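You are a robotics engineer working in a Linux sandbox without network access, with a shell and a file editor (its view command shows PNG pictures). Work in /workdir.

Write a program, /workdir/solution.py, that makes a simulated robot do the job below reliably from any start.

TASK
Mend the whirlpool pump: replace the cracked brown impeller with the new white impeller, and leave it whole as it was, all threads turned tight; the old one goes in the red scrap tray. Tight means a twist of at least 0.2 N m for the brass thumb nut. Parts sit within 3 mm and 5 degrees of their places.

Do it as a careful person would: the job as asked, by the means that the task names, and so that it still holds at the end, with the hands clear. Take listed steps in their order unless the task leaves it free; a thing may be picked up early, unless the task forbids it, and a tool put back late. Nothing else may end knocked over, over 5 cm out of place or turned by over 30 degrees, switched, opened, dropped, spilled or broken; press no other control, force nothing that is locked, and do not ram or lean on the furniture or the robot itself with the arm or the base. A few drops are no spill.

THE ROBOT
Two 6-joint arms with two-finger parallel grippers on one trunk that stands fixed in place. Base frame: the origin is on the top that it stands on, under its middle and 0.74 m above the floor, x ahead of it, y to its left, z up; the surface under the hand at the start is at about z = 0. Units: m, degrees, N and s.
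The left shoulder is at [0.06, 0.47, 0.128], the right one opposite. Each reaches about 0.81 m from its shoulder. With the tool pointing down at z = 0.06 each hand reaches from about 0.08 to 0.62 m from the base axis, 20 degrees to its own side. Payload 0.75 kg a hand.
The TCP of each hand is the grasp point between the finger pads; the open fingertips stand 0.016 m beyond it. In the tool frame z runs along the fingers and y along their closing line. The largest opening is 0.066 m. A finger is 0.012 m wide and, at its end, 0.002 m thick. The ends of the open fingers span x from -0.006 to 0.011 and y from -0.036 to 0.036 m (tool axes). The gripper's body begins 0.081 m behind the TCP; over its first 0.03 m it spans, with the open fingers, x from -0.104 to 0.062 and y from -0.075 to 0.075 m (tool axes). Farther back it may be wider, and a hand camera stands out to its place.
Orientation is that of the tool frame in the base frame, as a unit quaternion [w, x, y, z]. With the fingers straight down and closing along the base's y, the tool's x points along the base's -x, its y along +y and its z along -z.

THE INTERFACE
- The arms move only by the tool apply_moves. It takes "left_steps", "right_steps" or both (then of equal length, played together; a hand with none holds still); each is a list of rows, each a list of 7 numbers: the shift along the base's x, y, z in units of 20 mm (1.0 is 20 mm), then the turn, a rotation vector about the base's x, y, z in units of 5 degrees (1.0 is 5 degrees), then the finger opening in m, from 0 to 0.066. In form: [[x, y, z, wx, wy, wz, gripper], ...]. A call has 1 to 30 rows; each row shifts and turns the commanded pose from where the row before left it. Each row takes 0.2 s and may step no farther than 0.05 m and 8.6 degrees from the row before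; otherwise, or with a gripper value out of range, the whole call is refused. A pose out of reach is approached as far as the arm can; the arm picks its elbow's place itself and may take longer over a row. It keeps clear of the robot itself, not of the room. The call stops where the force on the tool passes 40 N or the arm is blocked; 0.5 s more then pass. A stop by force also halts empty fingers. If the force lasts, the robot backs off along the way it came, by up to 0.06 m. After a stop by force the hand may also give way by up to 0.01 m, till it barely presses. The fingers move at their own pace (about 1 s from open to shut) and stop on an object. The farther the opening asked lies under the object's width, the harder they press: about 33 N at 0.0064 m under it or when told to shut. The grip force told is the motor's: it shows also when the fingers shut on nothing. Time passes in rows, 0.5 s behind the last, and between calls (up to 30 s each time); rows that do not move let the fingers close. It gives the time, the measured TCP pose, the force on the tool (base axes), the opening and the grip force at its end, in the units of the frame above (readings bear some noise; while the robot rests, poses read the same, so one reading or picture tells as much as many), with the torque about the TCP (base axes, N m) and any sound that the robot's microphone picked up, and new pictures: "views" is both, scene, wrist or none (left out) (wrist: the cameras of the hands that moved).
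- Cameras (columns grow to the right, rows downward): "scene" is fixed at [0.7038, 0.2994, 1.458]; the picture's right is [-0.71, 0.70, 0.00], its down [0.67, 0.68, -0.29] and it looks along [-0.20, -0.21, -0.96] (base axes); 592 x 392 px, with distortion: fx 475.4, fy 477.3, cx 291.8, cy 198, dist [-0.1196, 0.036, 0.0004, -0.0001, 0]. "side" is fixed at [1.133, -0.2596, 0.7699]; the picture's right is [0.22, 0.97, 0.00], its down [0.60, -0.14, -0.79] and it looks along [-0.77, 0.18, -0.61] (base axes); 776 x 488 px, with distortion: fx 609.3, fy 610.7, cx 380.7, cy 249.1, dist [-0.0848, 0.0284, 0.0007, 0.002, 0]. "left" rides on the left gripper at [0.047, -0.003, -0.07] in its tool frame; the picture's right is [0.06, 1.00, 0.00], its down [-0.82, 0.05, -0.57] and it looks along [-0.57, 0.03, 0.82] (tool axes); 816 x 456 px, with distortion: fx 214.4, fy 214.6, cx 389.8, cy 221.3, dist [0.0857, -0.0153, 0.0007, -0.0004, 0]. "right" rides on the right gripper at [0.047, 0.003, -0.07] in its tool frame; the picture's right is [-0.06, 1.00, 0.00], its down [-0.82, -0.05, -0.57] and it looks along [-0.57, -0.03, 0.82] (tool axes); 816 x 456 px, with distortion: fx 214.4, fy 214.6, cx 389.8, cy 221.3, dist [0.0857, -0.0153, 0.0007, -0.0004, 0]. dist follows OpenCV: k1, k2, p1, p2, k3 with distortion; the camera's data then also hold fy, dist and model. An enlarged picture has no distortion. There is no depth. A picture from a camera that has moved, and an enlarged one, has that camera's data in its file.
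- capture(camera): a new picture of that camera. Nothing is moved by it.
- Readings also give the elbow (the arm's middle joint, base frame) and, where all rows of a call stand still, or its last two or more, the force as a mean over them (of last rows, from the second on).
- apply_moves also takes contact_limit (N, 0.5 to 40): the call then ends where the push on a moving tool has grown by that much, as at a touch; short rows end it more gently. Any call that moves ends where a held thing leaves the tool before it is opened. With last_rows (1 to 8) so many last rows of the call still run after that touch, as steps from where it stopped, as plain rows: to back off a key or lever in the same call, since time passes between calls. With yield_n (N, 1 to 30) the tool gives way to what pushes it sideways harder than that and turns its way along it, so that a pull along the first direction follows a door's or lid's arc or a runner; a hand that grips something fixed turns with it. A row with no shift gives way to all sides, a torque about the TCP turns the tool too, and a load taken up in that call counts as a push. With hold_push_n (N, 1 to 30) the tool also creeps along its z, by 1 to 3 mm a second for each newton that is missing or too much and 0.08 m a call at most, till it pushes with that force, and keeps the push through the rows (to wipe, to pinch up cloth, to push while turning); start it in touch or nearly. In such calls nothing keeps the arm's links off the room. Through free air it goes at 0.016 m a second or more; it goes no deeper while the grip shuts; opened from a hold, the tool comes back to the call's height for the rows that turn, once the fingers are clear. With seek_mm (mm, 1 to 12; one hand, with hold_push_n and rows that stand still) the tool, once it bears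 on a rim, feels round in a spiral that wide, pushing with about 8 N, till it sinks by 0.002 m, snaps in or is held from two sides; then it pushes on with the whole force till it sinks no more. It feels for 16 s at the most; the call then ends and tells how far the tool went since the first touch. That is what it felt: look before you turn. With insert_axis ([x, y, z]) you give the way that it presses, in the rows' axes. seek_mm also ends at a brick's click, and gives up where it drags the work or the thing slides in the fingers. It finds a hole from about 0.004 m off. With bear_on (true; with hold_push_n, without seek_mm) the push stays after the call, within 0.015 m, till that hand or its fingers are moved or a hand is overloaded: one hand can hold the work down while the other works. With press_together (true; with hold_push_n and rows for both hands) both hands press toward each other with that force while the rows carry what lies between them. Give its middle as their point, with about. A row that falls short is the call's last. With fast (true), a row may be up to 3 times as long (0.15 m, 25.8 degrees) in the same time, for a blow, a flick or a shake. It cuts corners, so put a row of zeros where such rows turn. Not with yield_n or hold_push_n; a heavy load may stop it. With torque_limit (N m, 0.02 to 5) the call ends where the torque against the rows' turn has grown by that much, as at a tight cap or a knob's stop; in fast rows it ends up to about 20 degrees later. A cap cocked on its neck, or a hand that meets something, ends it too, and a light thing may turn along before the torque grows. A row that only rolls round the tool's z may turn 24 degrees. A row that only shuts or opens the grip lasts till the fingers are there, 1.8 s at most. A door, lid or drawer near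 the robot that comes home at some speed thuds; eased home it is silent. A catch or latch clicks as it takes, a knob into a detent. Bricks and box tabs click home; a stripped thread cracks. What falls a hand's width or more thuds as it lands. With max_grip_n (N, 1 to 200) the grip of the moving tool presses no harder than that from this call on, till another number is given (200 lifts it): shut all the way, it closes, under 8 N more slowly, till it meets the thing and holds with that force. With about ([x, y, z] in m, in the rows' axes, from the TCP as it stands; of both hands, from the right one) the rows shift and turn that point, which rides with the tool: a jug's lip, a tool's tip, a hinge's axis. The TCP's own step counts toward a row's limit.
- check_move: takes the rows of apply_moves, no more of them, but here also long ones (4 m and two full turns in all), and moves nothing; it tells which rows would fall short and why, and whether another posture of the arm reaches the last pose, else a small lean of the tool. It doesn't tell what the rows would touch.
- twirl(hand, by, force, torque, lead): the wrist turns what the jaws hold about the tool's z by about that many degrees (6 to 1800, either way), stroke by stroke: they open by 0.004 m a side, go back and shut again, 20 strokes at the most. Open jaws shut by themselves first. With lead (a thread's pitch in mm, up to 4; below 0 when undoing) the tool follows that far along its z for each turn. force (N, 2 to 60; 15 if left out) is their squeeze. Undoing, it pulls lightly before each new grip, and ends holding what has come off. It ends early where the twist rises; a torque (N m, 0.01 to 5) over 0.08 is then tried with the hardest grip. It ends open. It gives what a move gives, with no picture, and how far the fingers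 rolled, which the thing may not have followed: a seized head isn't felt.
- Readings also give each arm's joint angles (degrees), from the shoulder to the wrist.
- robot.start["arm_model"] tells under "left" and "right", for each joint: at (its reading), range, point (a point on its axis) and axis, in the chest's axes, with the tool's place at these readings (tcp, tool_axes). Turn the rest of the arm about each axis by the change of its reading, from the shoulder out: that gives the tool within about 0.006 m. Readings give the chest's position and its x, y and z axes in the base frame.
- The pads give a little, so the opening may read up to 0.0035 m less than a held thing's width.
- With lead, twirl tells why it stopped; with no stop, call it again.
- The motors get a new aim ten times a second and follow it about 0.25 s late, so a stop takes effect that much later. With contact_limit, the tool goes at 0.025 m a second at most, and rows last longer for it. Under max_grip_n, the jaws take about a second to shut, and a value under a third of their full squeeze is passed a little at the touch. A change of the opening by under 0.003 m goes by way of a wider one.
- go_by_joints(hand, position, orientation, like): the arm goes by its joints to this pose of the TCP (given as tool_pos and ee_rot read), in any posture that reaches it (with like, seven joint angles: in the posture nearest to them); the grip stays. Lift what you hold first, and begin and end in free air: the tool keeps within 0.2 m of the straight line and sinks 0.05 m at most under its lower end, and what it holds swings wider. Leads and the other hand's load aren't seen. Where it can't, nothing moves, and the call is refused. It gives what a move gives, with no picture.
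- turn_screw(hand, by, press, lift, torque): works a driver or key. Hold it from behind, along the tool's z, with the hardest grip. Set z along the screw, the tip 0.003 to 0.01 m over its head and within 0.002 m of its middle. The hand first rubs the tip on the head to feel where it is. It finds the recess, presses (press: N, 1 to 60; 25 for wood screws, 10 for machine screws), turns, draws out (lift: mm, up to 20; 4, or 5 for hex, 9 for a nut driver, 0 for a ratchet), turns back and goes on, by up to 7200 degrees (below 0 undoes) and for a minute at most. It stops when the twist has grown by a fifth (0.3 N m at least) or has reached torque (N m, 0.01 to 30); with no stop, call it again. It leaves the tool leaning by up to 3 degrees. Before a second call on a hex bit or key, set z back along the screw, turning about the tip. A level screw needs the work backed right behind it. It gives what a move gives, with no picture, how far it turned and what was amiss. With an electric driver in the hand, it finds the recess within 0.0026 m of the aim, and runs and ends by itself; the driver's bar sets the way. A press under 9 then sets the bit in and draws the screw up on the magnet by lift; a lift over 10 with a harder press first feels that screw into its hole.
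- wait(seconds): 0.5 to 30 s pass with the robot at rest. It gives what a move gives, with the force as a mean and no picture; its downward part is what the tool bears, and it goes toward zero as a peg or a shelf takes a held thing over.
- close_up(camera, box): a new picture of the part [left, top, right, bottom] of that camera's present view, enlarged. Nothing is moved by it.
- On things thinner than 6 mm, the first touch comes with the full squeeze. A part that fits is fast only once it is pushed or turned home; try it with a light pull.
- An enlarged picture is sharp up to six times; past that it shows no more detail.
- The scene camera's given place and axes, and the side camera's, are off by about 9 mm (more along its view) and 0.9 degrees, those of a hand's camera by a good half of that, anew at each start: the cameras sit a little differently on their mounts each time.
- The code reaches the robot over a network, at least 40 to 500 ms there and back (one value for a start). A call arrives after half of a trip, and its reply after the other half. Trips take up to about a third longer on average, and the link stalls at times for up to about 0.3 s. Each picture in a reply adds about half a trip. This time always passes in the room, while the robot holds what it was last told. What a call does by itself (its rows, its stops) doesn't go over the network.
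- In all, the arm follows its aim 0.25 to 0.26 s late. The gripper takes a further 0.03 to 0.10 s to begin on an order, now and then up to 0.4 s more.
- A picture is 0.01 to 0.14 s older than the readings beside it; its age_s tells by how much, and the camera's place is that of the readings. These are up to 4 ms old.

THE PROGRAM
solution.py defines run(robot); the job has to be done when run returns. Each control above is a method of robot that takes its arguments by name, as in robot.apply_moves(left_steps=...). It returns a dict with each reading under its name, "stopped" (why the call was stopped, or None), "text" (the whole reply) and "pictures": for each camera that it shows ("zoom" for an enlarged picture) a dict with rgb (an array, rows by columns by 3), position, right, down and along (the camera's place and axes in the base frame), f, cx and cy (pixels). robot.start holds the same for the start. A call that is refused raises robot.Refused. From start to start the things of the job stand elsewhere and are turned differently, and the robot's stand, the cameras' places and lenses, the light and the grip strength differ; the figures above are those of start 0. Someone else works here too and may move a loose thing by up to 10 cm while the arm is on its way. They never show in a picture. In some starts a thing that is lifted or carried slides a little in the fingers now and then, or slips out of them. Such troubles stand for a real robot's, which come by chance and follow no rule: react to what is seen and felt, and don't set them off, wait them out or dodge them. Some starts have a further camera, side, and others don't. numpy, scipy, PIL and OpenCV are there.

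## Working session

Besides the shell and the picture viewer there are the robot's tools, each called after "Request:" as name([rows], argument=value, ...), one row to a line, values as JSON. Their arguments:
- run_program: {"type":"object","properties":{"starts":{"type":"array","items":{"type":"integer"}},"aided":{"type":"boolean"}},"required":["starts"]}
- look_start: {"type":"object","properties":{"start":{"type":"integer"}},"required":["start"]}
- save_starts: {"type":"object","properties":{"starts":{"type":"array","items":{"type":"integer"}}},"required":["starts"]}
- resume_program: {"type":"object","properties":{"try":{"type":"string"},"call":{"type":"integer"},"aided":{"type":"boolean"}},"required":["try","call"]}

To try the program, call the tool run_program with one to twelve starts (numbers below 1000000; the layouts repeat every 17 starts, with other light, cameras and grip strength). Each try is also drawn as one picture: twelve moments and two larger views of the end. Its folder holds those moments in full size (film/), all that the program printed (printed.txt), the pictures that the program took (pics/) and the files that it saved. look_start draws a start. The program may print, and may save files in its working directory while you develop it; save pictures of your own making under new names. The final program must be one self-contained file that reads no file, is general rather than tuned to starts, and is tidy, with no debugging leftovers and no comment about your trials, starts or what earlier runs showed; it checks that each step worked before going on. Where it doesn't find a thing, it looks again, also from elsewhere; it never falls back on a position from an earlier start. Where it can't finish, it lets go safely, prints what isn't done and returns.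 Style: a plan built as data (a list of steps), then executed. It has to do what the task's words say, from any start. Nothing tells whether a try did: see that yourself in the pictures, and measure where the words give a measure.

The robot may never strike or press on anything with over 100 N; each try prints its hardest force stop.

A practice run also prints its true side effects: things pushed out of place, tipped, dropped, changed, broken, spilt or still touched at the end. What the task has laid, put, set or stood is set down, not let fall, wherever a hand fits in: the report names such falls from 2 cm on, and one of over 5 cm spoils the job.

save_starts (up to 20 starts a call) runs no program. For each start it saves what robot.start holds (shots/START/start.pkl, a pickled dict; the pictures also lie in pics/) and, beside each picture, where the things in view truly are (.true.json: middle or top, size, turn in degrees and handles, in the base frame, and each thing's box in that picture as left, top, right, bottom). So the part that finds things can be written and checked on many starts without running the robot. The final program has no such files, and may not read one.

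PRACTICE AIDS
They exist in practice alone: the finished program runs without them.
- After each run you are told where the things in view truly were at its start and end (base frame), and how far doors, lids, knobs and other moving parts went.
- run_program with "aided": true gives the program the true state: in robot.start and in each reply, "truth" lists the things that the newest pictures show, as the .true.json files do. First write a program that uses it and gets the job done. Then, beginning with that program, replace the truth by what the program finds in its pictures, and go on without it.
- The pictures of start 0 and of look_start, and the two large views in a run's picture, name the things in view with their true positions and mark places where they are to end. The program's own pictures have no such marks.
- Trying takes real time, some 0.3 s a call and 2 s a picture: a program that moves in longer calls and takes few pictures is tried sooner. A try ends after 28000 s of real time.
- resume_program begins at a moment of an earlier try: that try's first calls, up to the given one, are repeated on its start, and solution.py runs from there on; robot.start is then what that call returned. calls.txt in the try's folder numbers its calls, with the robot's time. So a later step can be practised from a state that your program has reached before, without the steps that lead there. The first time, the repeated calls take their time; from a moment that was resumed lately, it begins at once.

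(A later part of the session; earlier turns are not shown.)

```bash
cd /workdir && cat src/c_shapes.py src/d_arm.py
```

```text
# ---------------------------------------------------------------- the things of the job (lengths in mm)

NUTS = ("the first nut", "the second nut", "the third nut")
OLD, NEW, LID = "the brown impeller", "the white impeller", "the cover"

DECK = 135 * MM
NUT_TIGHT, NUT_LOOSE, STUD_TIP, SHAFT_TIP = 6 * MM, 12 * MM, 21 * MM, 26 * MM
STUDS = [upright(78 * MM * heading(angle), angle) for angle in (90, -20, 200)]

FLANGE = [Lathe([(93.5, -8.5, "o+"), (93.5, 0, "o+")], facets=24)]
COVER = [
    Lathe([(60, 0, "e-"), (60, 6, "o-"), (52.9, 6, "x"), (52.9, 24.7, "o"), (49.4, 29, "o"), (24.9, 29, "x"),
           (24.9, 64, "o"), (20, 64, "e+")], facets=32),
    Lathe([(13.5, 54, "x"), (13.5, 91.7, "o"), (9, 91.7, "e+")], pose([0, 0, 15.7 * MM], turn([90, 0, 0]))),
    *[Lathe([(13, 0, "o"), (13, 6, "o")], stud, arc=115) for stud in STUDS],
]
RIM = [
    *FLANGE,
    Lathe([(55.3, 0.5, "e-"), (51.45, 0.5, "e+")]),
]
STUD = [Lathe([(3, 0, "e-"), (3, 19.9, "o-"), (1.9, 21, "o-")])]
SHAFT = [Lathe([(13, 0, "o-"), (13, 4, "o-"), (6, 4, "x"), (6, 24.1, "o"), (4.1, 26, "o")])]
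NUT = [Lathe([(7.35, 0, "e"), (7.35, 24.5, "x"), (13.05, 24.5, "o"), (13.05, 38, "o"), (3.1, 38, "e+")])]
VANE = [Ridge((*start, 15), (*end, 15), 6) for start, end in (
    ((14.4, -0.4), (25.6, 9.8)), ((12.7, 1.4), (23.4, 11.2)), ((25.6, 9.8), (29.9, 24.7)), ((23.4, 11.2), (27.5, 25.3)))]
IMPELLER = [
    Lathe([(40, 0, "o"), (40, 3, "o"), (12, 3, "x"), (12, 30.4, "o"), (10.4, 32, "o")], facets=32),
    *[edge for angle in range(0, 360, 60) for edge in moved(VANE, upright((0, 0, 0), angle))],
]

BOARD = pose([0, -29 * MM, 132 * MM], turn([63, 0, 0]))
PUMP_COLOURS = [(circle(68, 0), "dark", True), (circle(86, 0), "dark", True), (circle(112, 0), "dark", False),
                (circle(36, 29), "pale", True)]
COVER_COLOURS = [(circle(32, 29), "pale", True), (circle(50, 20), "pale", True), (circle(80, 0), "pale", False)]
IMPELLER_COLOURS = [(np.vstack([circle(34, 5), circle(18, 15, 8)]), "pale", True), (circle(52, 0), "pale", False)]
TRAY_COLOURS = [(rectangle(71, 61, 28), "red", True), (rectangle(92, 82, 22), "red", False),
                (np.vstack([rectangle(42, 34, 4, 4), circle(20, 4, 8)]), "plain red", True)]
LEAFLET_COLOURS = [(carry(BOARD, rectangle(0.198, 0.136, 0, 8)) / MM, "paper", True),
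                   (carry(BOARD, rectangle(0.225, 0.164, 0, 8)) / MM, "paper", False)]


def finger_edges(opening):
    """The edges of both fingertips as the hand camera sees them, in the tool's frame."""
    edges, y = [], opening / 2 / MM + 0.2
    for side in (-1, 1):
        near, far, back = (7.5, side * y, 16), (-2.3, side * y, 16), (7.5, side * (y + 1.5), 16)
        for start, end, count in ((far, near, 16), ((-12.4, side * (y + 2.6), -14), far, 24),
                                  (near, back, 2), (back, (13.7, side * (y + 14), -14), 24)):
            edges.append(Ridge(start, end, count, -side))
    return edges


def finger_outline(opening, side):
    corners = np.array([[-2.3, 0, 16], [7.5, 0, 16], [7.5, 2, 16], [17, 18, -25], [30, 40, -50], [0, 60, -60],
                        [-19, 3, -50]]) * MM + [0, opening / 2, 0]
    corners *= [1, side, 1]
    return polygon(corners, 7)


@dataclass(eq=False)
class Part:
    """A loose part of the pump, with its frame at the middle of its underside. Lengths are in metres."""

    name: str
    shape: list
    tint: str
    radius: float
    height: float
    pinch: float                # the height at which it is gripped
    width: float                # its width there
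    period: int                 # the turn after which it looks the same, 0 for a round thing
    seat: np.ndarray            # its place in the pump's frame
    on_pump: np.ndarray = None  # where it is in that frame, as long as it is on the pump
    at: np.ndarray = None
    lost: bool = False
    thread: float = 0.0         # the degrees that a nut is still to be undone

    @property
    def opening(self):
        return min(self.width + 0.02, 0.066)

    @property
    def rise(self):
        """How far the hand goes up to be well clear of it."""
        return self.height - self.pinch + 0.04

    @property
    def middle(self):
        return carry(self.at, UP * self.pinch)

    def slack(self, shift, tilt):
        return [shift, shift, shift, tilt, tilt, tilt if self.period else 0.01]


def pump_parts():
    """The parts by name, as they are at the start."""
    nuts = [Part(name, NUT, "brass", 0.013, 0.038, 0.030, 0.0255, 0, shifted(stud, UP * NUT_TIGHT), thread=2400)
            for name, stud in zip(NUTS, STUDS)]
    old, new = (Part(name, IMPELLER, tint, 0.04, 0.032, 0.027, 0.024, 60, pose(UP * 4 * MM))
                for name, tint in ((OLD, "dark"), (NEW, "pale")))
    cover = Part(LID, COVER, "pale", 0.092, 0.064, 0.044, 0.05, 360, pose())
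    for part in (*nuts, old, cover):
        part.on_pump = part.seat
    return {part.name: part for part in (*nuts, old, new, cover)}


# ---------------------------------------------------------------- the arms

OPEN, SHUT, STROKE_GAP = 0.066, 0.0, 0.038
PADS = 7 * MM
RUN_UP = (0.5, -2.2, -2.4, 1.2, 1.6, 1.2)


class Trouble(Exception):
    """A step did not come out as it should."""


def grip_pose(point, yaw, lean=0.0):
    """The tool with its pads at a point: fingers down and leaning forward about their closing line, front to yaw."""
    ahead, lean = heading(yaw), np.radians(lean)[..., None]
    left, along = np.cross(UP, ahead), np.sin(lean) * ahead - np.cos(lean) * UP
    columns = np.stack(np.broadcast_arrays(np.cross(left, along), left, along, point - PADS * along), -1)
    return np.concatenate([columns, np.broadcast_to([0, 0, 0, 1], columns.shape[:-2] + (1, 4))], -2)


def grip_of(tool):
    """Point, yaw and lean of a tool pose: the reverse of grip_pose."""
    along, yaw = tool[..., :3, 2], bearing(tool[..., :3, 1]) - 90
    return tool[..., :3, 3] + PADS * along, yaw, np.degrees(np.arctan2(np.sum(along * heading(yaw), -1), -along[..., 2]))


def between(start, end, length=0.03):
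    """Evenly spaced poses on the straight way from start (left out) to end, a row apart."""
    shift, spin = end[:3, 3] - start[:3, 3], turn_vector(end @ inverse(start))
    rolls = norm(shift) < 1e-9 and norm(np.cross(spin, start[:3, 2])) < 1e-6
    count = int(max(1, np.ceil(norm(shift) / length), np.ceil(norm(spin) / (23.5 if rolls else 8.4))))
    return [pose(start[:3, 3] + shift * k / count, turn(spin * k / count) @ start[:3, :3])
            for k in range(1, count + 1)]


def close_up(robot, camera, lens, point, radius):
    """An enlarged picture round a point that is given in the camera's frame."""
    half = np.clip(lens.focal[0] * radius / max(point[2], 0.02), lens.size[1] / 12, lens.size[1] / 2)
    half = half * lens.size / lens.size[1]
    middle = np.clip(lens.project(point), half, lens.size - half)
    box = [int(round(edge)) for edge in (*(middle - half), *(middle + half))]
    return View(robot.close_up(camera=camera, box=box)["pictures"]["zoom"])


class Arm:
    """One arm with its gripper and its hand camera.

    Poses are given as the tool truly stands. The motors' readings are off from that by a small turn, the twist,
    which is measured from the pump, since that stands upright. An aim is a pose as the motors are told it.
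    """

    def __init__(self, robot, side):
        self.robot, self.side = robot, side
        start, model = robot.start, robot.start["arm_model"][side]
        chest = pose(start["chest position"], np.array(start["chest axes"]).T)
        _, self.shoulder, _, elbow, _, wrist, _, tcp = carry(chest, [*model["point"], model["tcp"]])
        self.upper, self.fore, self.palm = norm(elbow - self.shoulder), norm(wrist - elbow), norm(tcp - wrist)
        self.stretch = 0.977 * (self.upper + self.fore)
        self.parking = grip_pose([self.shoulder[0] + 0.24, self.shoulder[1], 0.325], 0.0, 15.0)
        self.twist, self.lag = np.eye(3), np.eye(4)
        self.load, self.grasp, self.calibrated = None, None, False
        self.note(start)
        self.aim, self.opening = self.read, OPEN
        self.lens = View(start["pictures"][side])
        self.mount = inverse(self.read) @ self.lens.pose

    def note(self, reply):
        w, x, y, z = reply[self.side + "_ee_rot"]
        self.read = pose(reply[self.side + "_tool_pos"], Rotation.from_quat([x, y, z, w]).as_matrix())
        self.width, self.joints = reply[self.side + "_width"], reply[self.side + "_joint angles"]
        self.push, self.torque = reply[self.side + "_force"][2], reply[self.side + "_wrist_torque"][2]
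        self.reply = reply

    # ---- where the arm is and what it can reach

    def waist(self, at):
        return turn(UP * bearing(at[:3, 3] - self.shoulder))

    def as_true(self, at):
        return pose(at[:3, 3], self.waist(at) @ self.twist @ self.waist(at).T @ at[:3, :3])

    def as_read(self, at):
        return pose(at[:3, 3], self.waist(at) @ self.twist.T @ self.waist(at).T @ at[:3, :3])

    @property
    def tool(self):
        return self.as_true(self.read)

    @property
    def camera(self):
        return self.tool @ self.mount

    def level(self, at):
        """Corrects the twist by a thing, seen at this pose, that truly stands upright; gives its pose anew."""
        in_tool = inverse(self.tool) @ at
        axis = self.waist(self.read).T @ (self.read @ in_tool)[:3, 2]
        self.twist = turn(unit(np.cross(axis, UP)) * angle_between(axis, UP))
        return self.tool @ in_tool

    def skeleton(self, tools):
        """Elbow, wrist and the six joint axes for a stack of tool poses."""
        wrist = tools[..., :3, 3] - self.palm * tools[..., :3, 2]
        span = wrist - self.shoulder
        length = lengths(span)[..., None]
        side = unit(np.cross(UP, span))
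        ahead = np.minimum((self.upper ** 2 - self.fore ** 2 + length ** 2) / (2 * length), self.upper)
        elbow = self.shoulder + (ahead * span + np.sqrt(self.upper ** 2 - ahead ** 2) * np.cross(span, side)) / length
        fore = unit(wrist - elbow)
        return elbow, wrist, (UP, side, side, fore, unit(np.cross(fore, tools[..., :3, 2])), tools[..., :3, 2])

    def strain(self, tools):
        """How awkward tool poses are for the arm; infinite where a joint would come near its end."""
        _, wrist, (_, side, _, fore, bend, along) = self.skeleton(tools)
        spare = self.stretch - lengths(wrist - self.shoulder)
        pitch, swivel = angle_between(fore, along), angle_between(bend, side)
        roll = angle_between(bend, tools[..., :3, 1])
        fine = ((spare > -1e-6) & (lengths((wrist - self.shoulder)[..., :2]) > 0.15)
                & (pitch > 14) & (pitch < 120) & (swivel < 100) & (roll < 166))
        return np.where(fine, 40 * excess(0.04 - spare) + (swivel / 50) ** 2 + (roll / 80) ** 2, np.inf)

    def in_reach(self, tools):
        """The poses, drawn in toward the shoulder as far as the arm's length asks."""
        span = tools[..., :3, 3] - self.palm * tools[..., :3, 2] - self.shoulder
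        widest = np.sqrt(excess(self.stretch ** 2 - span[..., 2] ** 2))
        return shifted(tools, -excess(lengths(span[..., :2]) - widest)[..., None] * heading(bearing(span)))

    # ---- moving

    def send(self, moves, torque_limit=None):
        """Plays aims and finger openings in their order. Tells whether the torque limit ended it."""
        rows, last, opening = [], self.aim, self.opening
        for move in moves:
            if np.isscalar(move):
                opening, move = move, last
            for aim in between(last, self.in_reach(move)):
                shift, spin = aim[:3, 3] - last[:3, 3], turn_vector(aim @ inverse(last))
                rows.append((aim, [*map(float, shift / 0.02), *map(float, spin / 5), float(opening)]))
                last = aim
        limits = {"torque_limit": torque_limit} if torque_limit else {}
        for first in range(0, len(rows), 30):
            aims, steps = zip(*rows[first:first + 30])
            self.note(self.robot.apply_moves(**{self.side + "_steps": list(steps)}, **limits))
            stopped = self.reply["stopped"] or ""
            self.aim, self.opening = self.read if stopped else aims[-1], steps[-1][-1]
            if self.load:
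                part = self.load
                part.at = self.tool @ self.grasp
                if self.width < 0.5 * part.width or "left the tool" in stopped:
                    self.load, part.lost = None, True
                    raise Trouble(f"{part.name} slipped out of the fingers")
            if "torque grew" in stopped:
                return True
            if stopped:
                raise Trouble(f"the {self.side} arm was {stopped}")
        return False

    def reset(self, aim):
        """Tells the motors an aim close by outright, after a stop has left the last one unknown."""
        x, y, z, w = map(float, Rotation.from_matrix(aim[:3, :3]).as_quat())
        self.note(self.robot.go_by_joints(hand=self.side, position=aim[:3, 3].tolist(), orientation=[w, x, y, z],
                                          like=self.joints))
        self.aim = aim

    def follow(self, poses):
        self.send([self.as_read(at) for at in poses])

    def rise(self, height):
        self.send(between(self.aim, shifted(self.aim, UP * height), 0.01))

    def press(self, depth, force, step=2.5 * MM):
        """Goes on down by up to depth, till the tool bears on something with this force; tells whether it does."""
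        free = self.push
        for _ in range(int(np.ceil(depth / step))):
            self.rise(-step)
            if self.push - free > force or "snap" in self.reply["text"]:
                return True
        return False

    def pull(self, height, force):
        """Draws the tool up till it has risen by height or is held back with this force."""
        start = self.read[2, 3]
        for _ in range(9):
            self.rise(6 * MM)
            if self.read[2, 3] - start > height or -self.push > force:
                return

    def leading(self, target):
        """The aim that brings the tool to a target if it lags as it last did."""
        return pose(target[:3, 3] + self.lag[:3, 3], self.lag[:3, :3] @ self.as_read(target)[:3, :3])

    def note_lag(self):
        self.lag = pose(self.aim[:3, 3] - self.read[:3, 3], self.aim[:3, :3] @ self.read[:3, :3].T)

    def settle(self, target, tolerance=0.7 * MM, tries=2):
        """Brings the tool exactly to a pose close by.

        Friction holds each joint anywhere within a band. So all of them come in from the same side each time, the
        side from which they come when the tool is lowered, and the lag of one run is taken up in the next.
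        """
        for _ in range(tries):
            aim = self.leading(target)
            elbow, wrist, axes = self.skeleton(aim)
            back = np.eye(4)
            for point, axis, angle in zip((self.shoulder, self.shoulder, elbow, wrist, wrist, wrist), axes, RUN_UP):
                back = back @ pose(point, turn(axis * angle)) @ pose(-point)
            self.send([back @ aim, back @ aim, *between(back @ aim, aim, 0.012)])
            self.note_lag()
            miss = self.read[:3, 3] - target[:3, 3]
            if norm(miss[:2]) < tolerance and abs(miss[2]) < 3 * tolerance:
                return

    # ---- seeing

    def look(self, point=None, radius=0.03):
        """A picture of the hand camera with the fingers masked; with a point, also an enlarged one round that."""
        self.lens = View(self.robot.capture(camera=self.side)["pictures"][self.side])
        views = [self.lens]
        if point is not None:
            views.append(close_up(self.robot, self.side, self.lens, carry(inverse(self.camera), point), radius))
        for view in views:
            for side in (-1, 1):
                view.hide(carry(inverse(self.mount), finger_outline(self.width, side)))
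        return views

    def mask(self, views, shape, at):
        """Masks a thing at this pose in the pictures."""
        for body in moved(shape, inverse(self.camera) @ at):
            for radius, low, high in body.drums:
                for view in views:
                    view.hide(carry(body.place, np.vstack([circle(radius, low), circle(radius, high)])))

    def fit(self, views, shape, guess, slack):
        """The pose of a shape close to a guess, and the share of its edges that were found."""
        at, share, count = fit_shape(views, shape, inverse(self.camera) @ guess, np.array(slack, float))
        return self.camera @ at, share * min(1.0, count / 30)

    def find(self, views, shape, guesses, span, slack):
        """Like fit, for a shape that lies within span of one of the guesses."""
        at, _, _ = find_shape(views[0], shape, inverse(self.camera) @ np.array(guesses), span, np.array(slack, float))
        return self.fit(views, shape, self.camera @ at, slack)

    def calibrate(self):
        """Measures from the fingertips where the hand camera truly sits."""
        self.lens = View(self.robot.capture(camera=self.side)["pictures"][self.side])
        edges, told = finger_edges(self.width), inverse(self.mount)
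        slack = np.array([8, 8, 8, 0.3, 0.3, 0.3])
        at, _, _ = find_shape(self.lens, edges, [told @ pose([0, 0, z * MM]) for z in range(-16, 17, 2)], 0.016,
                              slack, blur=2, keep=5)
        zoom = close_up(self.robot, self.side, self.lens, carry(at, [0, 0, 0.004]), 0.024)
        at, share, _ = fit_shape([self.lens, zoom], edges, pose(at[:3, 3], told[:3, :3]), slack, (4, 3, 2, 1.5, 1, 1))
        if share > 0.6:
            self.mount, self.calibrated = inverse(at), True
        return share
```

```bash
cd /workdir && cat src/e_room.py src/f_eyes.py
```

```text
# ---------------------------------------------------------------- room for the arms

HAND_BALLS = np.array([(0, -55, -96, 22), (0, -20, -96, 22), (0, 20, -96, 22), (0, 55, -96, 22), (-76, 0, -108, 32),
                       (-40, 0, -104, 25), (40, 0, -90, 22), (0, 0, -135, 38), (0, 0, -170, 35)]) * MM
FINGER_BALLS = np.array([(2, 1, 12, 4), (1, 5, -8, 9), (0, 8, -35, 16), (0, 10, -62, 20)]) * MM
SPINS, LEANS = np.arange(-165.0, 166, 15), np.arange(0.0, 41, 10)
LEAFLET_TOP = 0.265


def outside(first, second):
    """The distance from a corner, given the distances from its two faces."""
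    return np.hypot(excess(first), excess(second)) + np.minimum(np.maximum(first, second), 0)


class Room:
    """What stands on the table, and the choice of grips, places and routes that keep clear of it."""

    def __init__(self, arms, parts):
        self.arms, self.parts = arms, parts
        self.pump = self.leaflet = self.tray = self.table = self.free = None
        self.floor = LEAFLET_TOP

    def place_pump(self, at):
        self.pump = at
        for part in self.parts:
            if part.on_pump is not None:
                part.at = at @ part.on_pump

    def map_table(self, view, camera):
        """Notes for points all over the table how much bare wood lies round each."""
        points = grid(np.array([0.15, 0, 0]), 0.75, 0.01)
        wood, _ = view.read_off(view.tints["wood"], carry(inverse(camera), points))
        wood = cv2.morphologyEx(wood.astype(np.uint8), cv2.MORPH_CLOSE, np.ones((2, 2), np.uint8))
        self.table = points[::3, ::3].reshape(-1, 3)
        self.free = 0.01 * cv2.distanceTransform(wood, cv2.DIST_L2, 5)[::3, ::3].ravel()

    def drums(self, *skipped):
        """The obstacles as upright drums: x, y, radius and top. The robot's mast and feet come first."""
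        drums = [(0, 0, 0.034, 2.0), (0, 0, 0.05, 0.13), *[(*arm.shoulder[:2], 0.11, 0.12) for arm in self.arms]]
        if self.pump is not None:
            x, y, deck = self.pump[:3, 3]
            drums += [(x, y, 0.133, 0.015), (x, y, 0.093, deck - 3 * MM)]
            drums += [(*(self.pump @ stud)[:2, 3], 3 * MM, deck + STUD_TIP) for stud in STUDS]
        for part in self.parts:
            if part.at is not None and not part.lost and part not in skipped:
                x, y, z = part.at[:3, 3]
                drums += [(x, y, part.radius, z + 0.3 * part.height), (x, y, part.width / 2, z + part.height)]
        return np.array(drums)

    def clearance(self, arm, tools, opening, part=None, laden=False):
        """How far the arm keeps from all but the part, at each of these poses; if laden, with its load."""
        finger = FINGER_BALLS + [0, opening / 2, 0, 0]
        balls = [HAND_BALLS, finger, finger * [1, -1, 1, 1]]
        if laden:
            rim = carry(arm.grasp, circle(arm.load.radius - 0.01, 0.01, 8))
            balls.append(np.column_stack([rim, np.full(8, 0.01)]))
        balls = np.vstack(balls)
        hand = tools[..., None, :3, 3] + balls[:, :3] @ np.swapaxes(tools[..., :3, :3], -1, -2)
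        elbow, wrist, _ = arm.skeleton(tools)
        links = [wrist + (elbow - wrist) * k for k in np.linspace(0, 1, 11)]
        links += [elbow + (arm.shoulder - elbow) * k for k in (0.1, 0.2, 0.3, 0.4)]
        centres = np.concatenate([hand, np.stack(links, -2)], -2)
        drums = self.drums(part, arm.load)
        gaps = outside(lengths(centres[..., None, :2] - drums[:, :2]) - drums[:, 2], centres[..., 2:] - drums[:, 3])
        gaps = gaps.min(-1)
        if self.leaflet is not None:
            x, y, z = np.moveaxis(carry(inverse(self.leaflet), centres), -1, 0)
            front, back = -0.89 * (y + 0.0965) + 0.455 * z, 0.977 * (y - 0.0965) + 0.212 * z
            across = np.where(z > LEAFLET_TOP, np.hypot(y - 0.039, z - LEAFLET_TOP), np.maximum(front, back))
            gaps = np.minimum(gaps, outside(np.abs(x) - 0.21, across) - 0.01)
        gaps = gaps - np.concatenate([balls[:, 3], np.full(len(links), 0.028)])
        return np.minimum(gaps.min(-1), (hand[..., 2] - balls[:, 3]).min(-1) - self.floor)

    def costs(self, arm, tools, opening, rise=0.0, part=None, extra=0.0):
        """What it costs to work at these poses and rise from them; infinite where that can't be done."""
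        ends = np.stack([tools, shifted(tools, UP * rise)])
        costs = extra + arm.strain(ends).max(0) + tilt_of(-tools) / 10
        order = np.argsort(costs)
        judged, costs[order[300:]] = order[:300], np.inf
        gaps = self.clearance(arm, ends[:, judged], opening, part).min(0)
        costs[judged] += np.where(gaps > 0, 100 * excess(0.025 - gaps), np.inf)
        return costs

    def spots(self, part, rest=np.eye(4)):
        """The poses on the free table at which a part can be laid aside, and what speaks against each."""
        drums = self.drums(part)
        taken = (lengths(self.table[:, None, :2] - drums[:, :2]) - drums[:, 2]).min(1)
        spare = np.minimum(self.free, taken) - part.radius
        points, spare = self.table[spare > 0.025], spare[spare > 0.025]
        extra = 5 * lengths((points - self.pump[:3, 3])[:, :2]) + 40 * excess(0.08 - spare)
        turned = np.array([upright((0, 0, 0), yaw) @ rest for yaw in range(0, 360, 30)])
        goals = shifted(np.tile(turned, (len(points), 1, 1, 1)), points[:, None])
        return goals.reshape(-1, 4, 4), np.repeat(extra, len(turned))

    def seats(self, part):
        """The poses in which a part sits in its place on the pump, and what speaks against each."""
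        goals = [self.pump @ part.seat @ upright((0, 0, 0), yaw) for yaw in range(0, 360, part.period or 15)]
        return np.array(goals), np.zeros(len(goals))

    def in_tray(self):
        """The poses in which an impeller lies in the middle of the red tray."""
        goals = [self.tray @ upright(UP * 4 * MM, yaw) for yaw in range(0, 360, 20)]
        return np.array(goals), np.zeros(len(goals))

    def best_goal(self, arm, part, grasp, goals):
        """The cost and the pose of the goal that an arm serves best with a part in this grasp."""
        poses, extra = goals
        if not len(poses):
            return np.inf, None
        tools = poses @ inverse(grasp)
        blind = (poses[:, 2, 3] > DECK / 2) & (grip_of(tools)[2] < -12)
        costs = self.costs(arm, tools, part.opening, part.rise, part, np.where(blind, np.inf, extra))
        return costs.min(), poses[costs.argmin()]

    def best_grip(self, part, goals, at_work):
        """The arm, yaw and lean with which a part is best taken up to reach one of the goals, or None."""
        options = []
        for arm in self.arms:
            if abs(part.at[2, 2]) > 0.7:
                yaws, leans = bearing(part.middle - arm.shoulder) + SPINS, LEANS
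            else:
                yaws, leans = bearing(part.at[:3, 2]) + np.array([0, 180]), np.arange(-40.0, 56, 5)
            yaws, leans = (values.ravel() for values in np.meshgrid(yaws, leans))
            costs = self.costs(arm, grip_pose(part.middle, yaws, leans), part.opening, part.rise, part,
                               0.7 * (arm is not at_work))
            options += [option for option in zip(costs, [arm] * len(costs), yaws, leans) if np.isfinite(option[0])]
        lowest, best = np.inf, None
        for cost, arm, yaw, lean in sorted(options, key=lambda option: option[0]):
            if cost < lowest:
                grasp = inverse(grip_pose(part.middle, yaw, lean)) @ part.at
                cost += self.best_goal(arm, part, grasp, goals)[0]
                if cost < lowest:
                    lowest, best = cost, (arm, yaw, lean)
        return best

    def stance(self, nut, point):
        """The arm, the lean and the range of yaws with which a nut is turned in the least time."""
        options = []
        for arm in self.arms:
            yaws = bearing(point - arm.shoulder) + np.arange(-160.0, 161, 5)
            for lean in (0.0, 10.0, 20.0, 30.0):
                costs = self.costs(arm, grip_pose(point, yaws, lean), STROKE_GAP, 0.025, nut)
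                for count in range(8, 27 if lean else len(yaws) + 1):
                    means = np.lib.stride_tricks.sliding_window_view(costs, count).mean(1)
                    first = means.argmin()
                    seconds = 2400 * (0.4 / (8 if lean else 23) + 3.5 / (5 * count - 5))
                    options.append((seconds + 7 * means[first], arm, lean, yaws[first], yaws[first + count - 1]))
        cost, *stance = min(options, key=lambda option: option[0])
        if not np.isfinite(cost):
            raise Trouble(f"no arm has room to turn {nut.name}")
        return stance

    def vantage(self, arms, point, offsets, leans=LEANS):
        """The best arm and pose among those that stand off from a point by (ahead, left, up) in the hand's axes."""
        options = []
        for arm in arms:
            yaws = (bearing(point - arm.shoulder) + SPINS)[:, None]
            tools = np.array([grip_pose(point + ahead * heading(yaws) + left * heading(yaws + 90) + up * UP, yaws, leans)
                              for ahead, left, up in offsets]).reshape(-1, 4, 4)
            costs = self.costs(arm, tools, OPEN)
            options.append((costs.min(), arm, tools[costs.argmin()]))
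        cost, arm, tool = min(options, key=lambda option: option[0])
        if not np.isfinite(cost):
            raise Trouble("no arm has room to look there")
        return arm, tool

    def route(self, arm, goal):
        """Poses that lead from the arm's aim to a goal: up, round the shoulder, and down again."""
        def polar(tool):
            point, yaw, lean = grip_of(tool)
            span = point - arm.shoulder
            return np.array([norm(span[:2]), bearing(span), point[2], wrap(yaw - bearing(span)), lean])

        def poses(states):
            radius, waist, height, spin, lean = np.moveaxis(states, -1, 0)
            points = arm.shoulder * [1, 1, 0] + radius[..., None] * heading(waist) + height[..., None] * UP
            return arm.in_reach(grip_pose(points, waist + spin, lean))

        def via(end, radius, height, spin, lean):
            return [min(end[0], radius), end[1], max(end[2], height), end[3] * spin, max(end[4], lean)]

        start, end = polar(arm.as_true(arm.aim)), polar(goal)
        corners = np.array([[start, via(start, *choice), via(end, *choice), end] for choice in product(
            (1.0, 0.42, 0.34, 0.26), np.arange(0.15, 0.44, 0.035), (1, 0), (-90, 15, 35))])
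        legs = np.diff(corners, axis=1)
        rows = np.max([np.hypot(np.hypot(legs[..., 0], legs[..., 2]), np.radians(legs[..., 1]) * corners[:, 1:, 0]) / 0.028,
                       np.hypot(np.abs(legs[..., 1] + legs[..., 3]), legs[..., 4]) / 8], 0)
        tools = poses(corners[:, :3, None] + legs[:, :, None] * np.linspace(0, 1, 13)[:, None])
        gaps = self.clearance(arm, shifted(tools, -0.012 * UP), arm.opening, laden=arm.load is not None)
        ends = min(gaps[0, 0, 0], gaps[0, -1, -1], 0.0)
        blocked = (gaps < ends - 0.004) | (np.isinf(arm.strain(tools)) & np.isfinite(arm.strain(tools[0, 0, 0])))
        costs = np.sum((rows + 1) * (1 + 8 * np.mean(excess(1 - gaps / 0.04) ** 2, 2) + 1000 * blocked.mean(2)), 1)
        best = costs.argmin()
        if blocked[best].sum() > 2:
            raise Trouble(f"the {arm.side} arm finds no free way")
        route = []
        for corner, leg, count in zip(corners[best], legs[best], np.ceil(rows[best]).astype(int)):
            if count:
                route += list(poses(corner + leg * np.minimum(np.arange(1, count + 2) / count, 1)[:, None]))
        return route[:-1] + [goal]


# ---------------------------------------------------------------- finding and measuring

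class Bench:
    """The robot at its table: it brings the arms where they are needed and keeps track of where things are."""

    def __init__(self, robot):
        self.robot, self.parts = robot, pump_parts()
        self.arms = [Arm(robot, side) for side in ("left", "right")]
        self.room = Room(self.arms, list(self.parts.values()))
        self.arm, self.pump_measured = None, False

    def go(self, arm, goal):
        """Brings an arm to a pose through free air, after the other one has made way."""
        if arm is not self.arm:
            self.park()
            self.arm = arm
        arm.follow(self.room.route(arm, goal))
        arm.note_lag()

    def park(self):
        if self.arm:
            self.go(self.arm, self.arm.parking)
            self.arm = None

    def withdraw(self):
        for arm in sorted(self.arms, key=lambda arm: arm is not self.arm):
            if norm((arm.aim - arm.parking)[:3, 3]) > 0.02:
                self.go(arm, arm.parking)
        self.arm = None

    def prepare(self, arm):
        """Calibrates an arm's camera over bare wood before that arm first handles something."""
        points = self.room.table[np.argsort(-self.room.free)]
        points = points[np.abs(lengths(points - arm.shoulder) - 0.44) < 0.14]
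        for point in points[:30:10]:
            if not arm.calibrated:
                arm.opening = 0.045
                self.go(*self.room.vantage([arm], point, [(-0.04, 0, 0.11)]))
                arm.calibrate()
        if not arm.calibrated:
            raise Trouble(f"the {arm.side} camera doesn't show its fingertips clearly")

    def survey(self):
        """Finds everything in the scene camera's picture, which the pump sets right once a hand has measured it."""
        self.withdraw()
        room, new = self.room, self.parts[NEW]
        view = View(self.robot.capture(camera="scene")["pictures"]["scene"])
        camera, middle = view.pose, np.array([0.25, 0, 0])
        _, pump = search_pattern(view, camera, self.pump_colours(), middle + UP * DECK, 0.6, 0.015, [0])
        if not self.pump_measured:
            room.place_pump(pump)
        elif norm((room.pump - pump)[:2, 3]) < 0.07:
            camera, room.floor = shifted(camera, (room.pump - pump)[:3, 3] * [1, 1, 0]), 0.0
        else:
            raise Trouble("the scene camera shows the pump elsewhere than the hand camera did")
        room.map_table(view, camera)
        _, room.leaflet = search_pattern(view, camera, LEAFLET_COLOURS, middle, 0.6, 0.03, np.arange(0, 360, 15))
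        score, tray = search_pattern(view, camera, TRAY_COLOURS, middle, 0.6, 0.02, np.arange(0, 180, 20))
        room.tray = tray if score > 0.72 else None
        score, new.at = search_pattern(view, camera, IMPELLER_COLOURS, middle, 0.6, 0.01, [0])
        new.lost = score < 0.88

    def pump_colours(self):
        return PUMP_COLOURS if self.parts[LID].on_pump is not None else PUMP_COLOURS[:-1]

    def pump_shape(self, without=None):
        """The pump with what is on it just now."""
        closed = self.parts[LID].on_pump is not None
        shape = list(FLANGE if closed else RIM)
        for part in self.parts.values():
            if part.on_pump is not None and part is not without and not (closed and part.shape is IMPELLER):
                shape += moved(part.shape, part.on_pump)
        return shape + [body for stud in STUDS for body in moved(STUD, stud)]

    def overlook(self):
        """Finds the pump and its turn from high above."""
        room = self.room
        arms = [self.arm] if self.arm and self.arm.load else self.arms
        arm, tool = room.vantage(arms, room.pump[:3, 3], [(-0.06, 0, 0.18), (-0.12, 0, 0.18)], LEANS[1:])
        self.go(arm, tool)
        views, shape = arm.look(), self.pump_shape()
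        if arm.load:
            arm.mask(views, arm.load.shape, arm.load.at)
        _, at = search_pattern(views[0], arm.camera, self.pump_colours(), room.pump[:3, 3], 0.15, 0.015, [0])
        guesses = [shifted(at, (at - arm.camera)[:3, 3] * k) for k in (-0.06, -0.03, 0, 0.03, 0.06)]
        at, _ = arm.find(views, [body for body in shape if norm(body.middle[:2]) < MM], guesses, 0.02, (12, 12, 12, 4, 4, 4))
        views = arm.look(at[:3, 3], 0.11)[::-1]
        if arm.load:
            arm.mask(views, arm.load.shape, arm.load.at)
        guesses = [at @ upright((0, 0, 0), yaw) for yaw in range(0, 360, 5)]
        at, _ = arm.find(views, [body for body in shape if norm(body.middle[:2]) > MM], guesses, 0.004, (3, 3, 3, 2, 2, 4))
        at, share = arm.fit(views, shape, at, (6, 6, 6, 3, 3, 3))
        if share < 0.5:
            raise Trouble("the pump can't be made out")
        room.place_pump(arm.level(at))
        self.pump_measured = True

    def see_load(self, arm, views):
        """Measures how the held part sits in the fingers, where it may have slid or swung, and masks it."""
        part = arm.load
        at, share = arm.fit(views, part.shape, arm.tool @ arm.grasp, part.slack(3, 3))
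        if share < 0.62:
            guesses = [arm.tool @ pose([0, 0, PADS + slide], turn([0, swing, 0])) @ pose([0, 0, -PADS]) @ arm.grasp
                       for swing in range(-30, 31, 10) for slide in (-4 * MM, 0, 4 * MM, 8 * MM)]
            at, share = max((at, share), arm.find(views, part.shape, guesses, 0.008, part.slack(3, 5)),
                            key=lambda found: found[1])
        if share > 0.4:
            arm.grasp = inverse(arm.tool) @ at
        arm.mask(views, part.shape, arm.tool @ arm.grasp)

    def see_pump(self, arm, part=None, span=0.0):
        """Measures the pump anew from close by. Gives the pose in its frame of a part that is held or on it."""
        room = self.room
        views = arm.look(part.at[:3, 3] + UP * 0.01 if part and part.shape is NUT and not span else None)
        if arm.load:
            self.see_load(arm, views)
        guess, seen = room.pump, arm.grasp
        if span:
            guesses = [shifted(guess, UP * z) for z in (-0.008, 0, 0.008)]
            guess, _ = arm.find(views, self.pump_shape(), guesses, span, (8, 8, 8, 3, 3, 3))
        if part and part is not arm.load:
            guess, _ = arm.fit(views, self.pump_shape(), guess, (5, 5, 5, 2, 2, 2))
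            guesses = [shifted(guess @ part.on_pump, UP * z * MM) for z in range(-6, 7, 2)]
            at, share = arm.find(views, part.shape, guesses, 0.002, part.slack(3, 2))
            seen = inverse(arm.tool) @ at if share > 0.45 else None
        at, share = arm.fit(views, self.pump_shape(part if part and part.shape is NUT else None), guess, (5, 5, 5, 2, 2, 2))
        if share < 0.5:
            if span:
                self.pump_measured = False
                raise Trouble("the pump is not where it was")
            return self.see_pump(arm, part, 0.03)
        room.place_pump(arm.level(at))
        if arm.load:
            arm.load.at = arm.tool @ arm.grasp
        if part and seen is None:
            part.on_pump, part.lost = None, True
            raise Trouble(f"{part.name} is not in its place on the pump")
        return part and inverse(room.pump) @ arm.tool @ seen

    def see_part(self, arm, part, span=0.0):
        """Measures a part anew where it should be."""
        if part.on_pump is not None:
            self.see_pump(arm, part, span)
            return
        views = arm.look(part.middle if part.shape is NUT else None, 0.03 + span)
        for other in self.parts.values():
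            if other is not part and other.at is not None and not other.lost and other.shape is NUT:
                arm.mask(views, other.shape, other.at)
        if span:
            yaws = range(-30, 30, 10) if part.period == 60 else (-6, 0, 6) if part.period else (0,)
            guesses = [shifted(part.at, UP * z) @ upright((0, 0, 0), yaw) for z in (-0.006, 0, 0.006) for yaw in yaws]
            at, share = arm.find(views, part.shape, guesses, span, part.slack(6, 3))
        else:
            at, share = arm.fit(views, part.shape, part.at, part.slack(3, 2))
        if share > 0.5:
            part.at = at
        elif not span:
            self.see_part(arm, part, 0.02)
        else:
            part.lost = True
            raise Trouble(f"{part.name} is not where it should be")

    def see_tray(self, arm):
        """Measures the red tray anew, if the hand camera shows it; tells whether it does."""
        views, old = arm.look(), self.parts[OLD]
        arm.mask(views, old.shape, old.at)
        score, at = search_pattern(views[0], arm.camera, TRAY_COLOURS, self.room.tray[:3, 3], 0.12, 0.015,
                                   np.arange(0, 180, 15))
        if score > 0.8:
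            self.room.tray = at
        return score > 0.8

    def locate(self, part):
        """Looks for a part that is not where it should be."""
        part.at = upright(part.at[:3, 3] * [1, 1, 0], yaw_of(part.at))
        arm, tool = self.room.vantage(self.arms, part.at[:3, 3], [(-0.06, 0, 0.15)])
        self.go(arm, tool)
        part.lost = False
        self.see_part(arm, part, 0.1)
```

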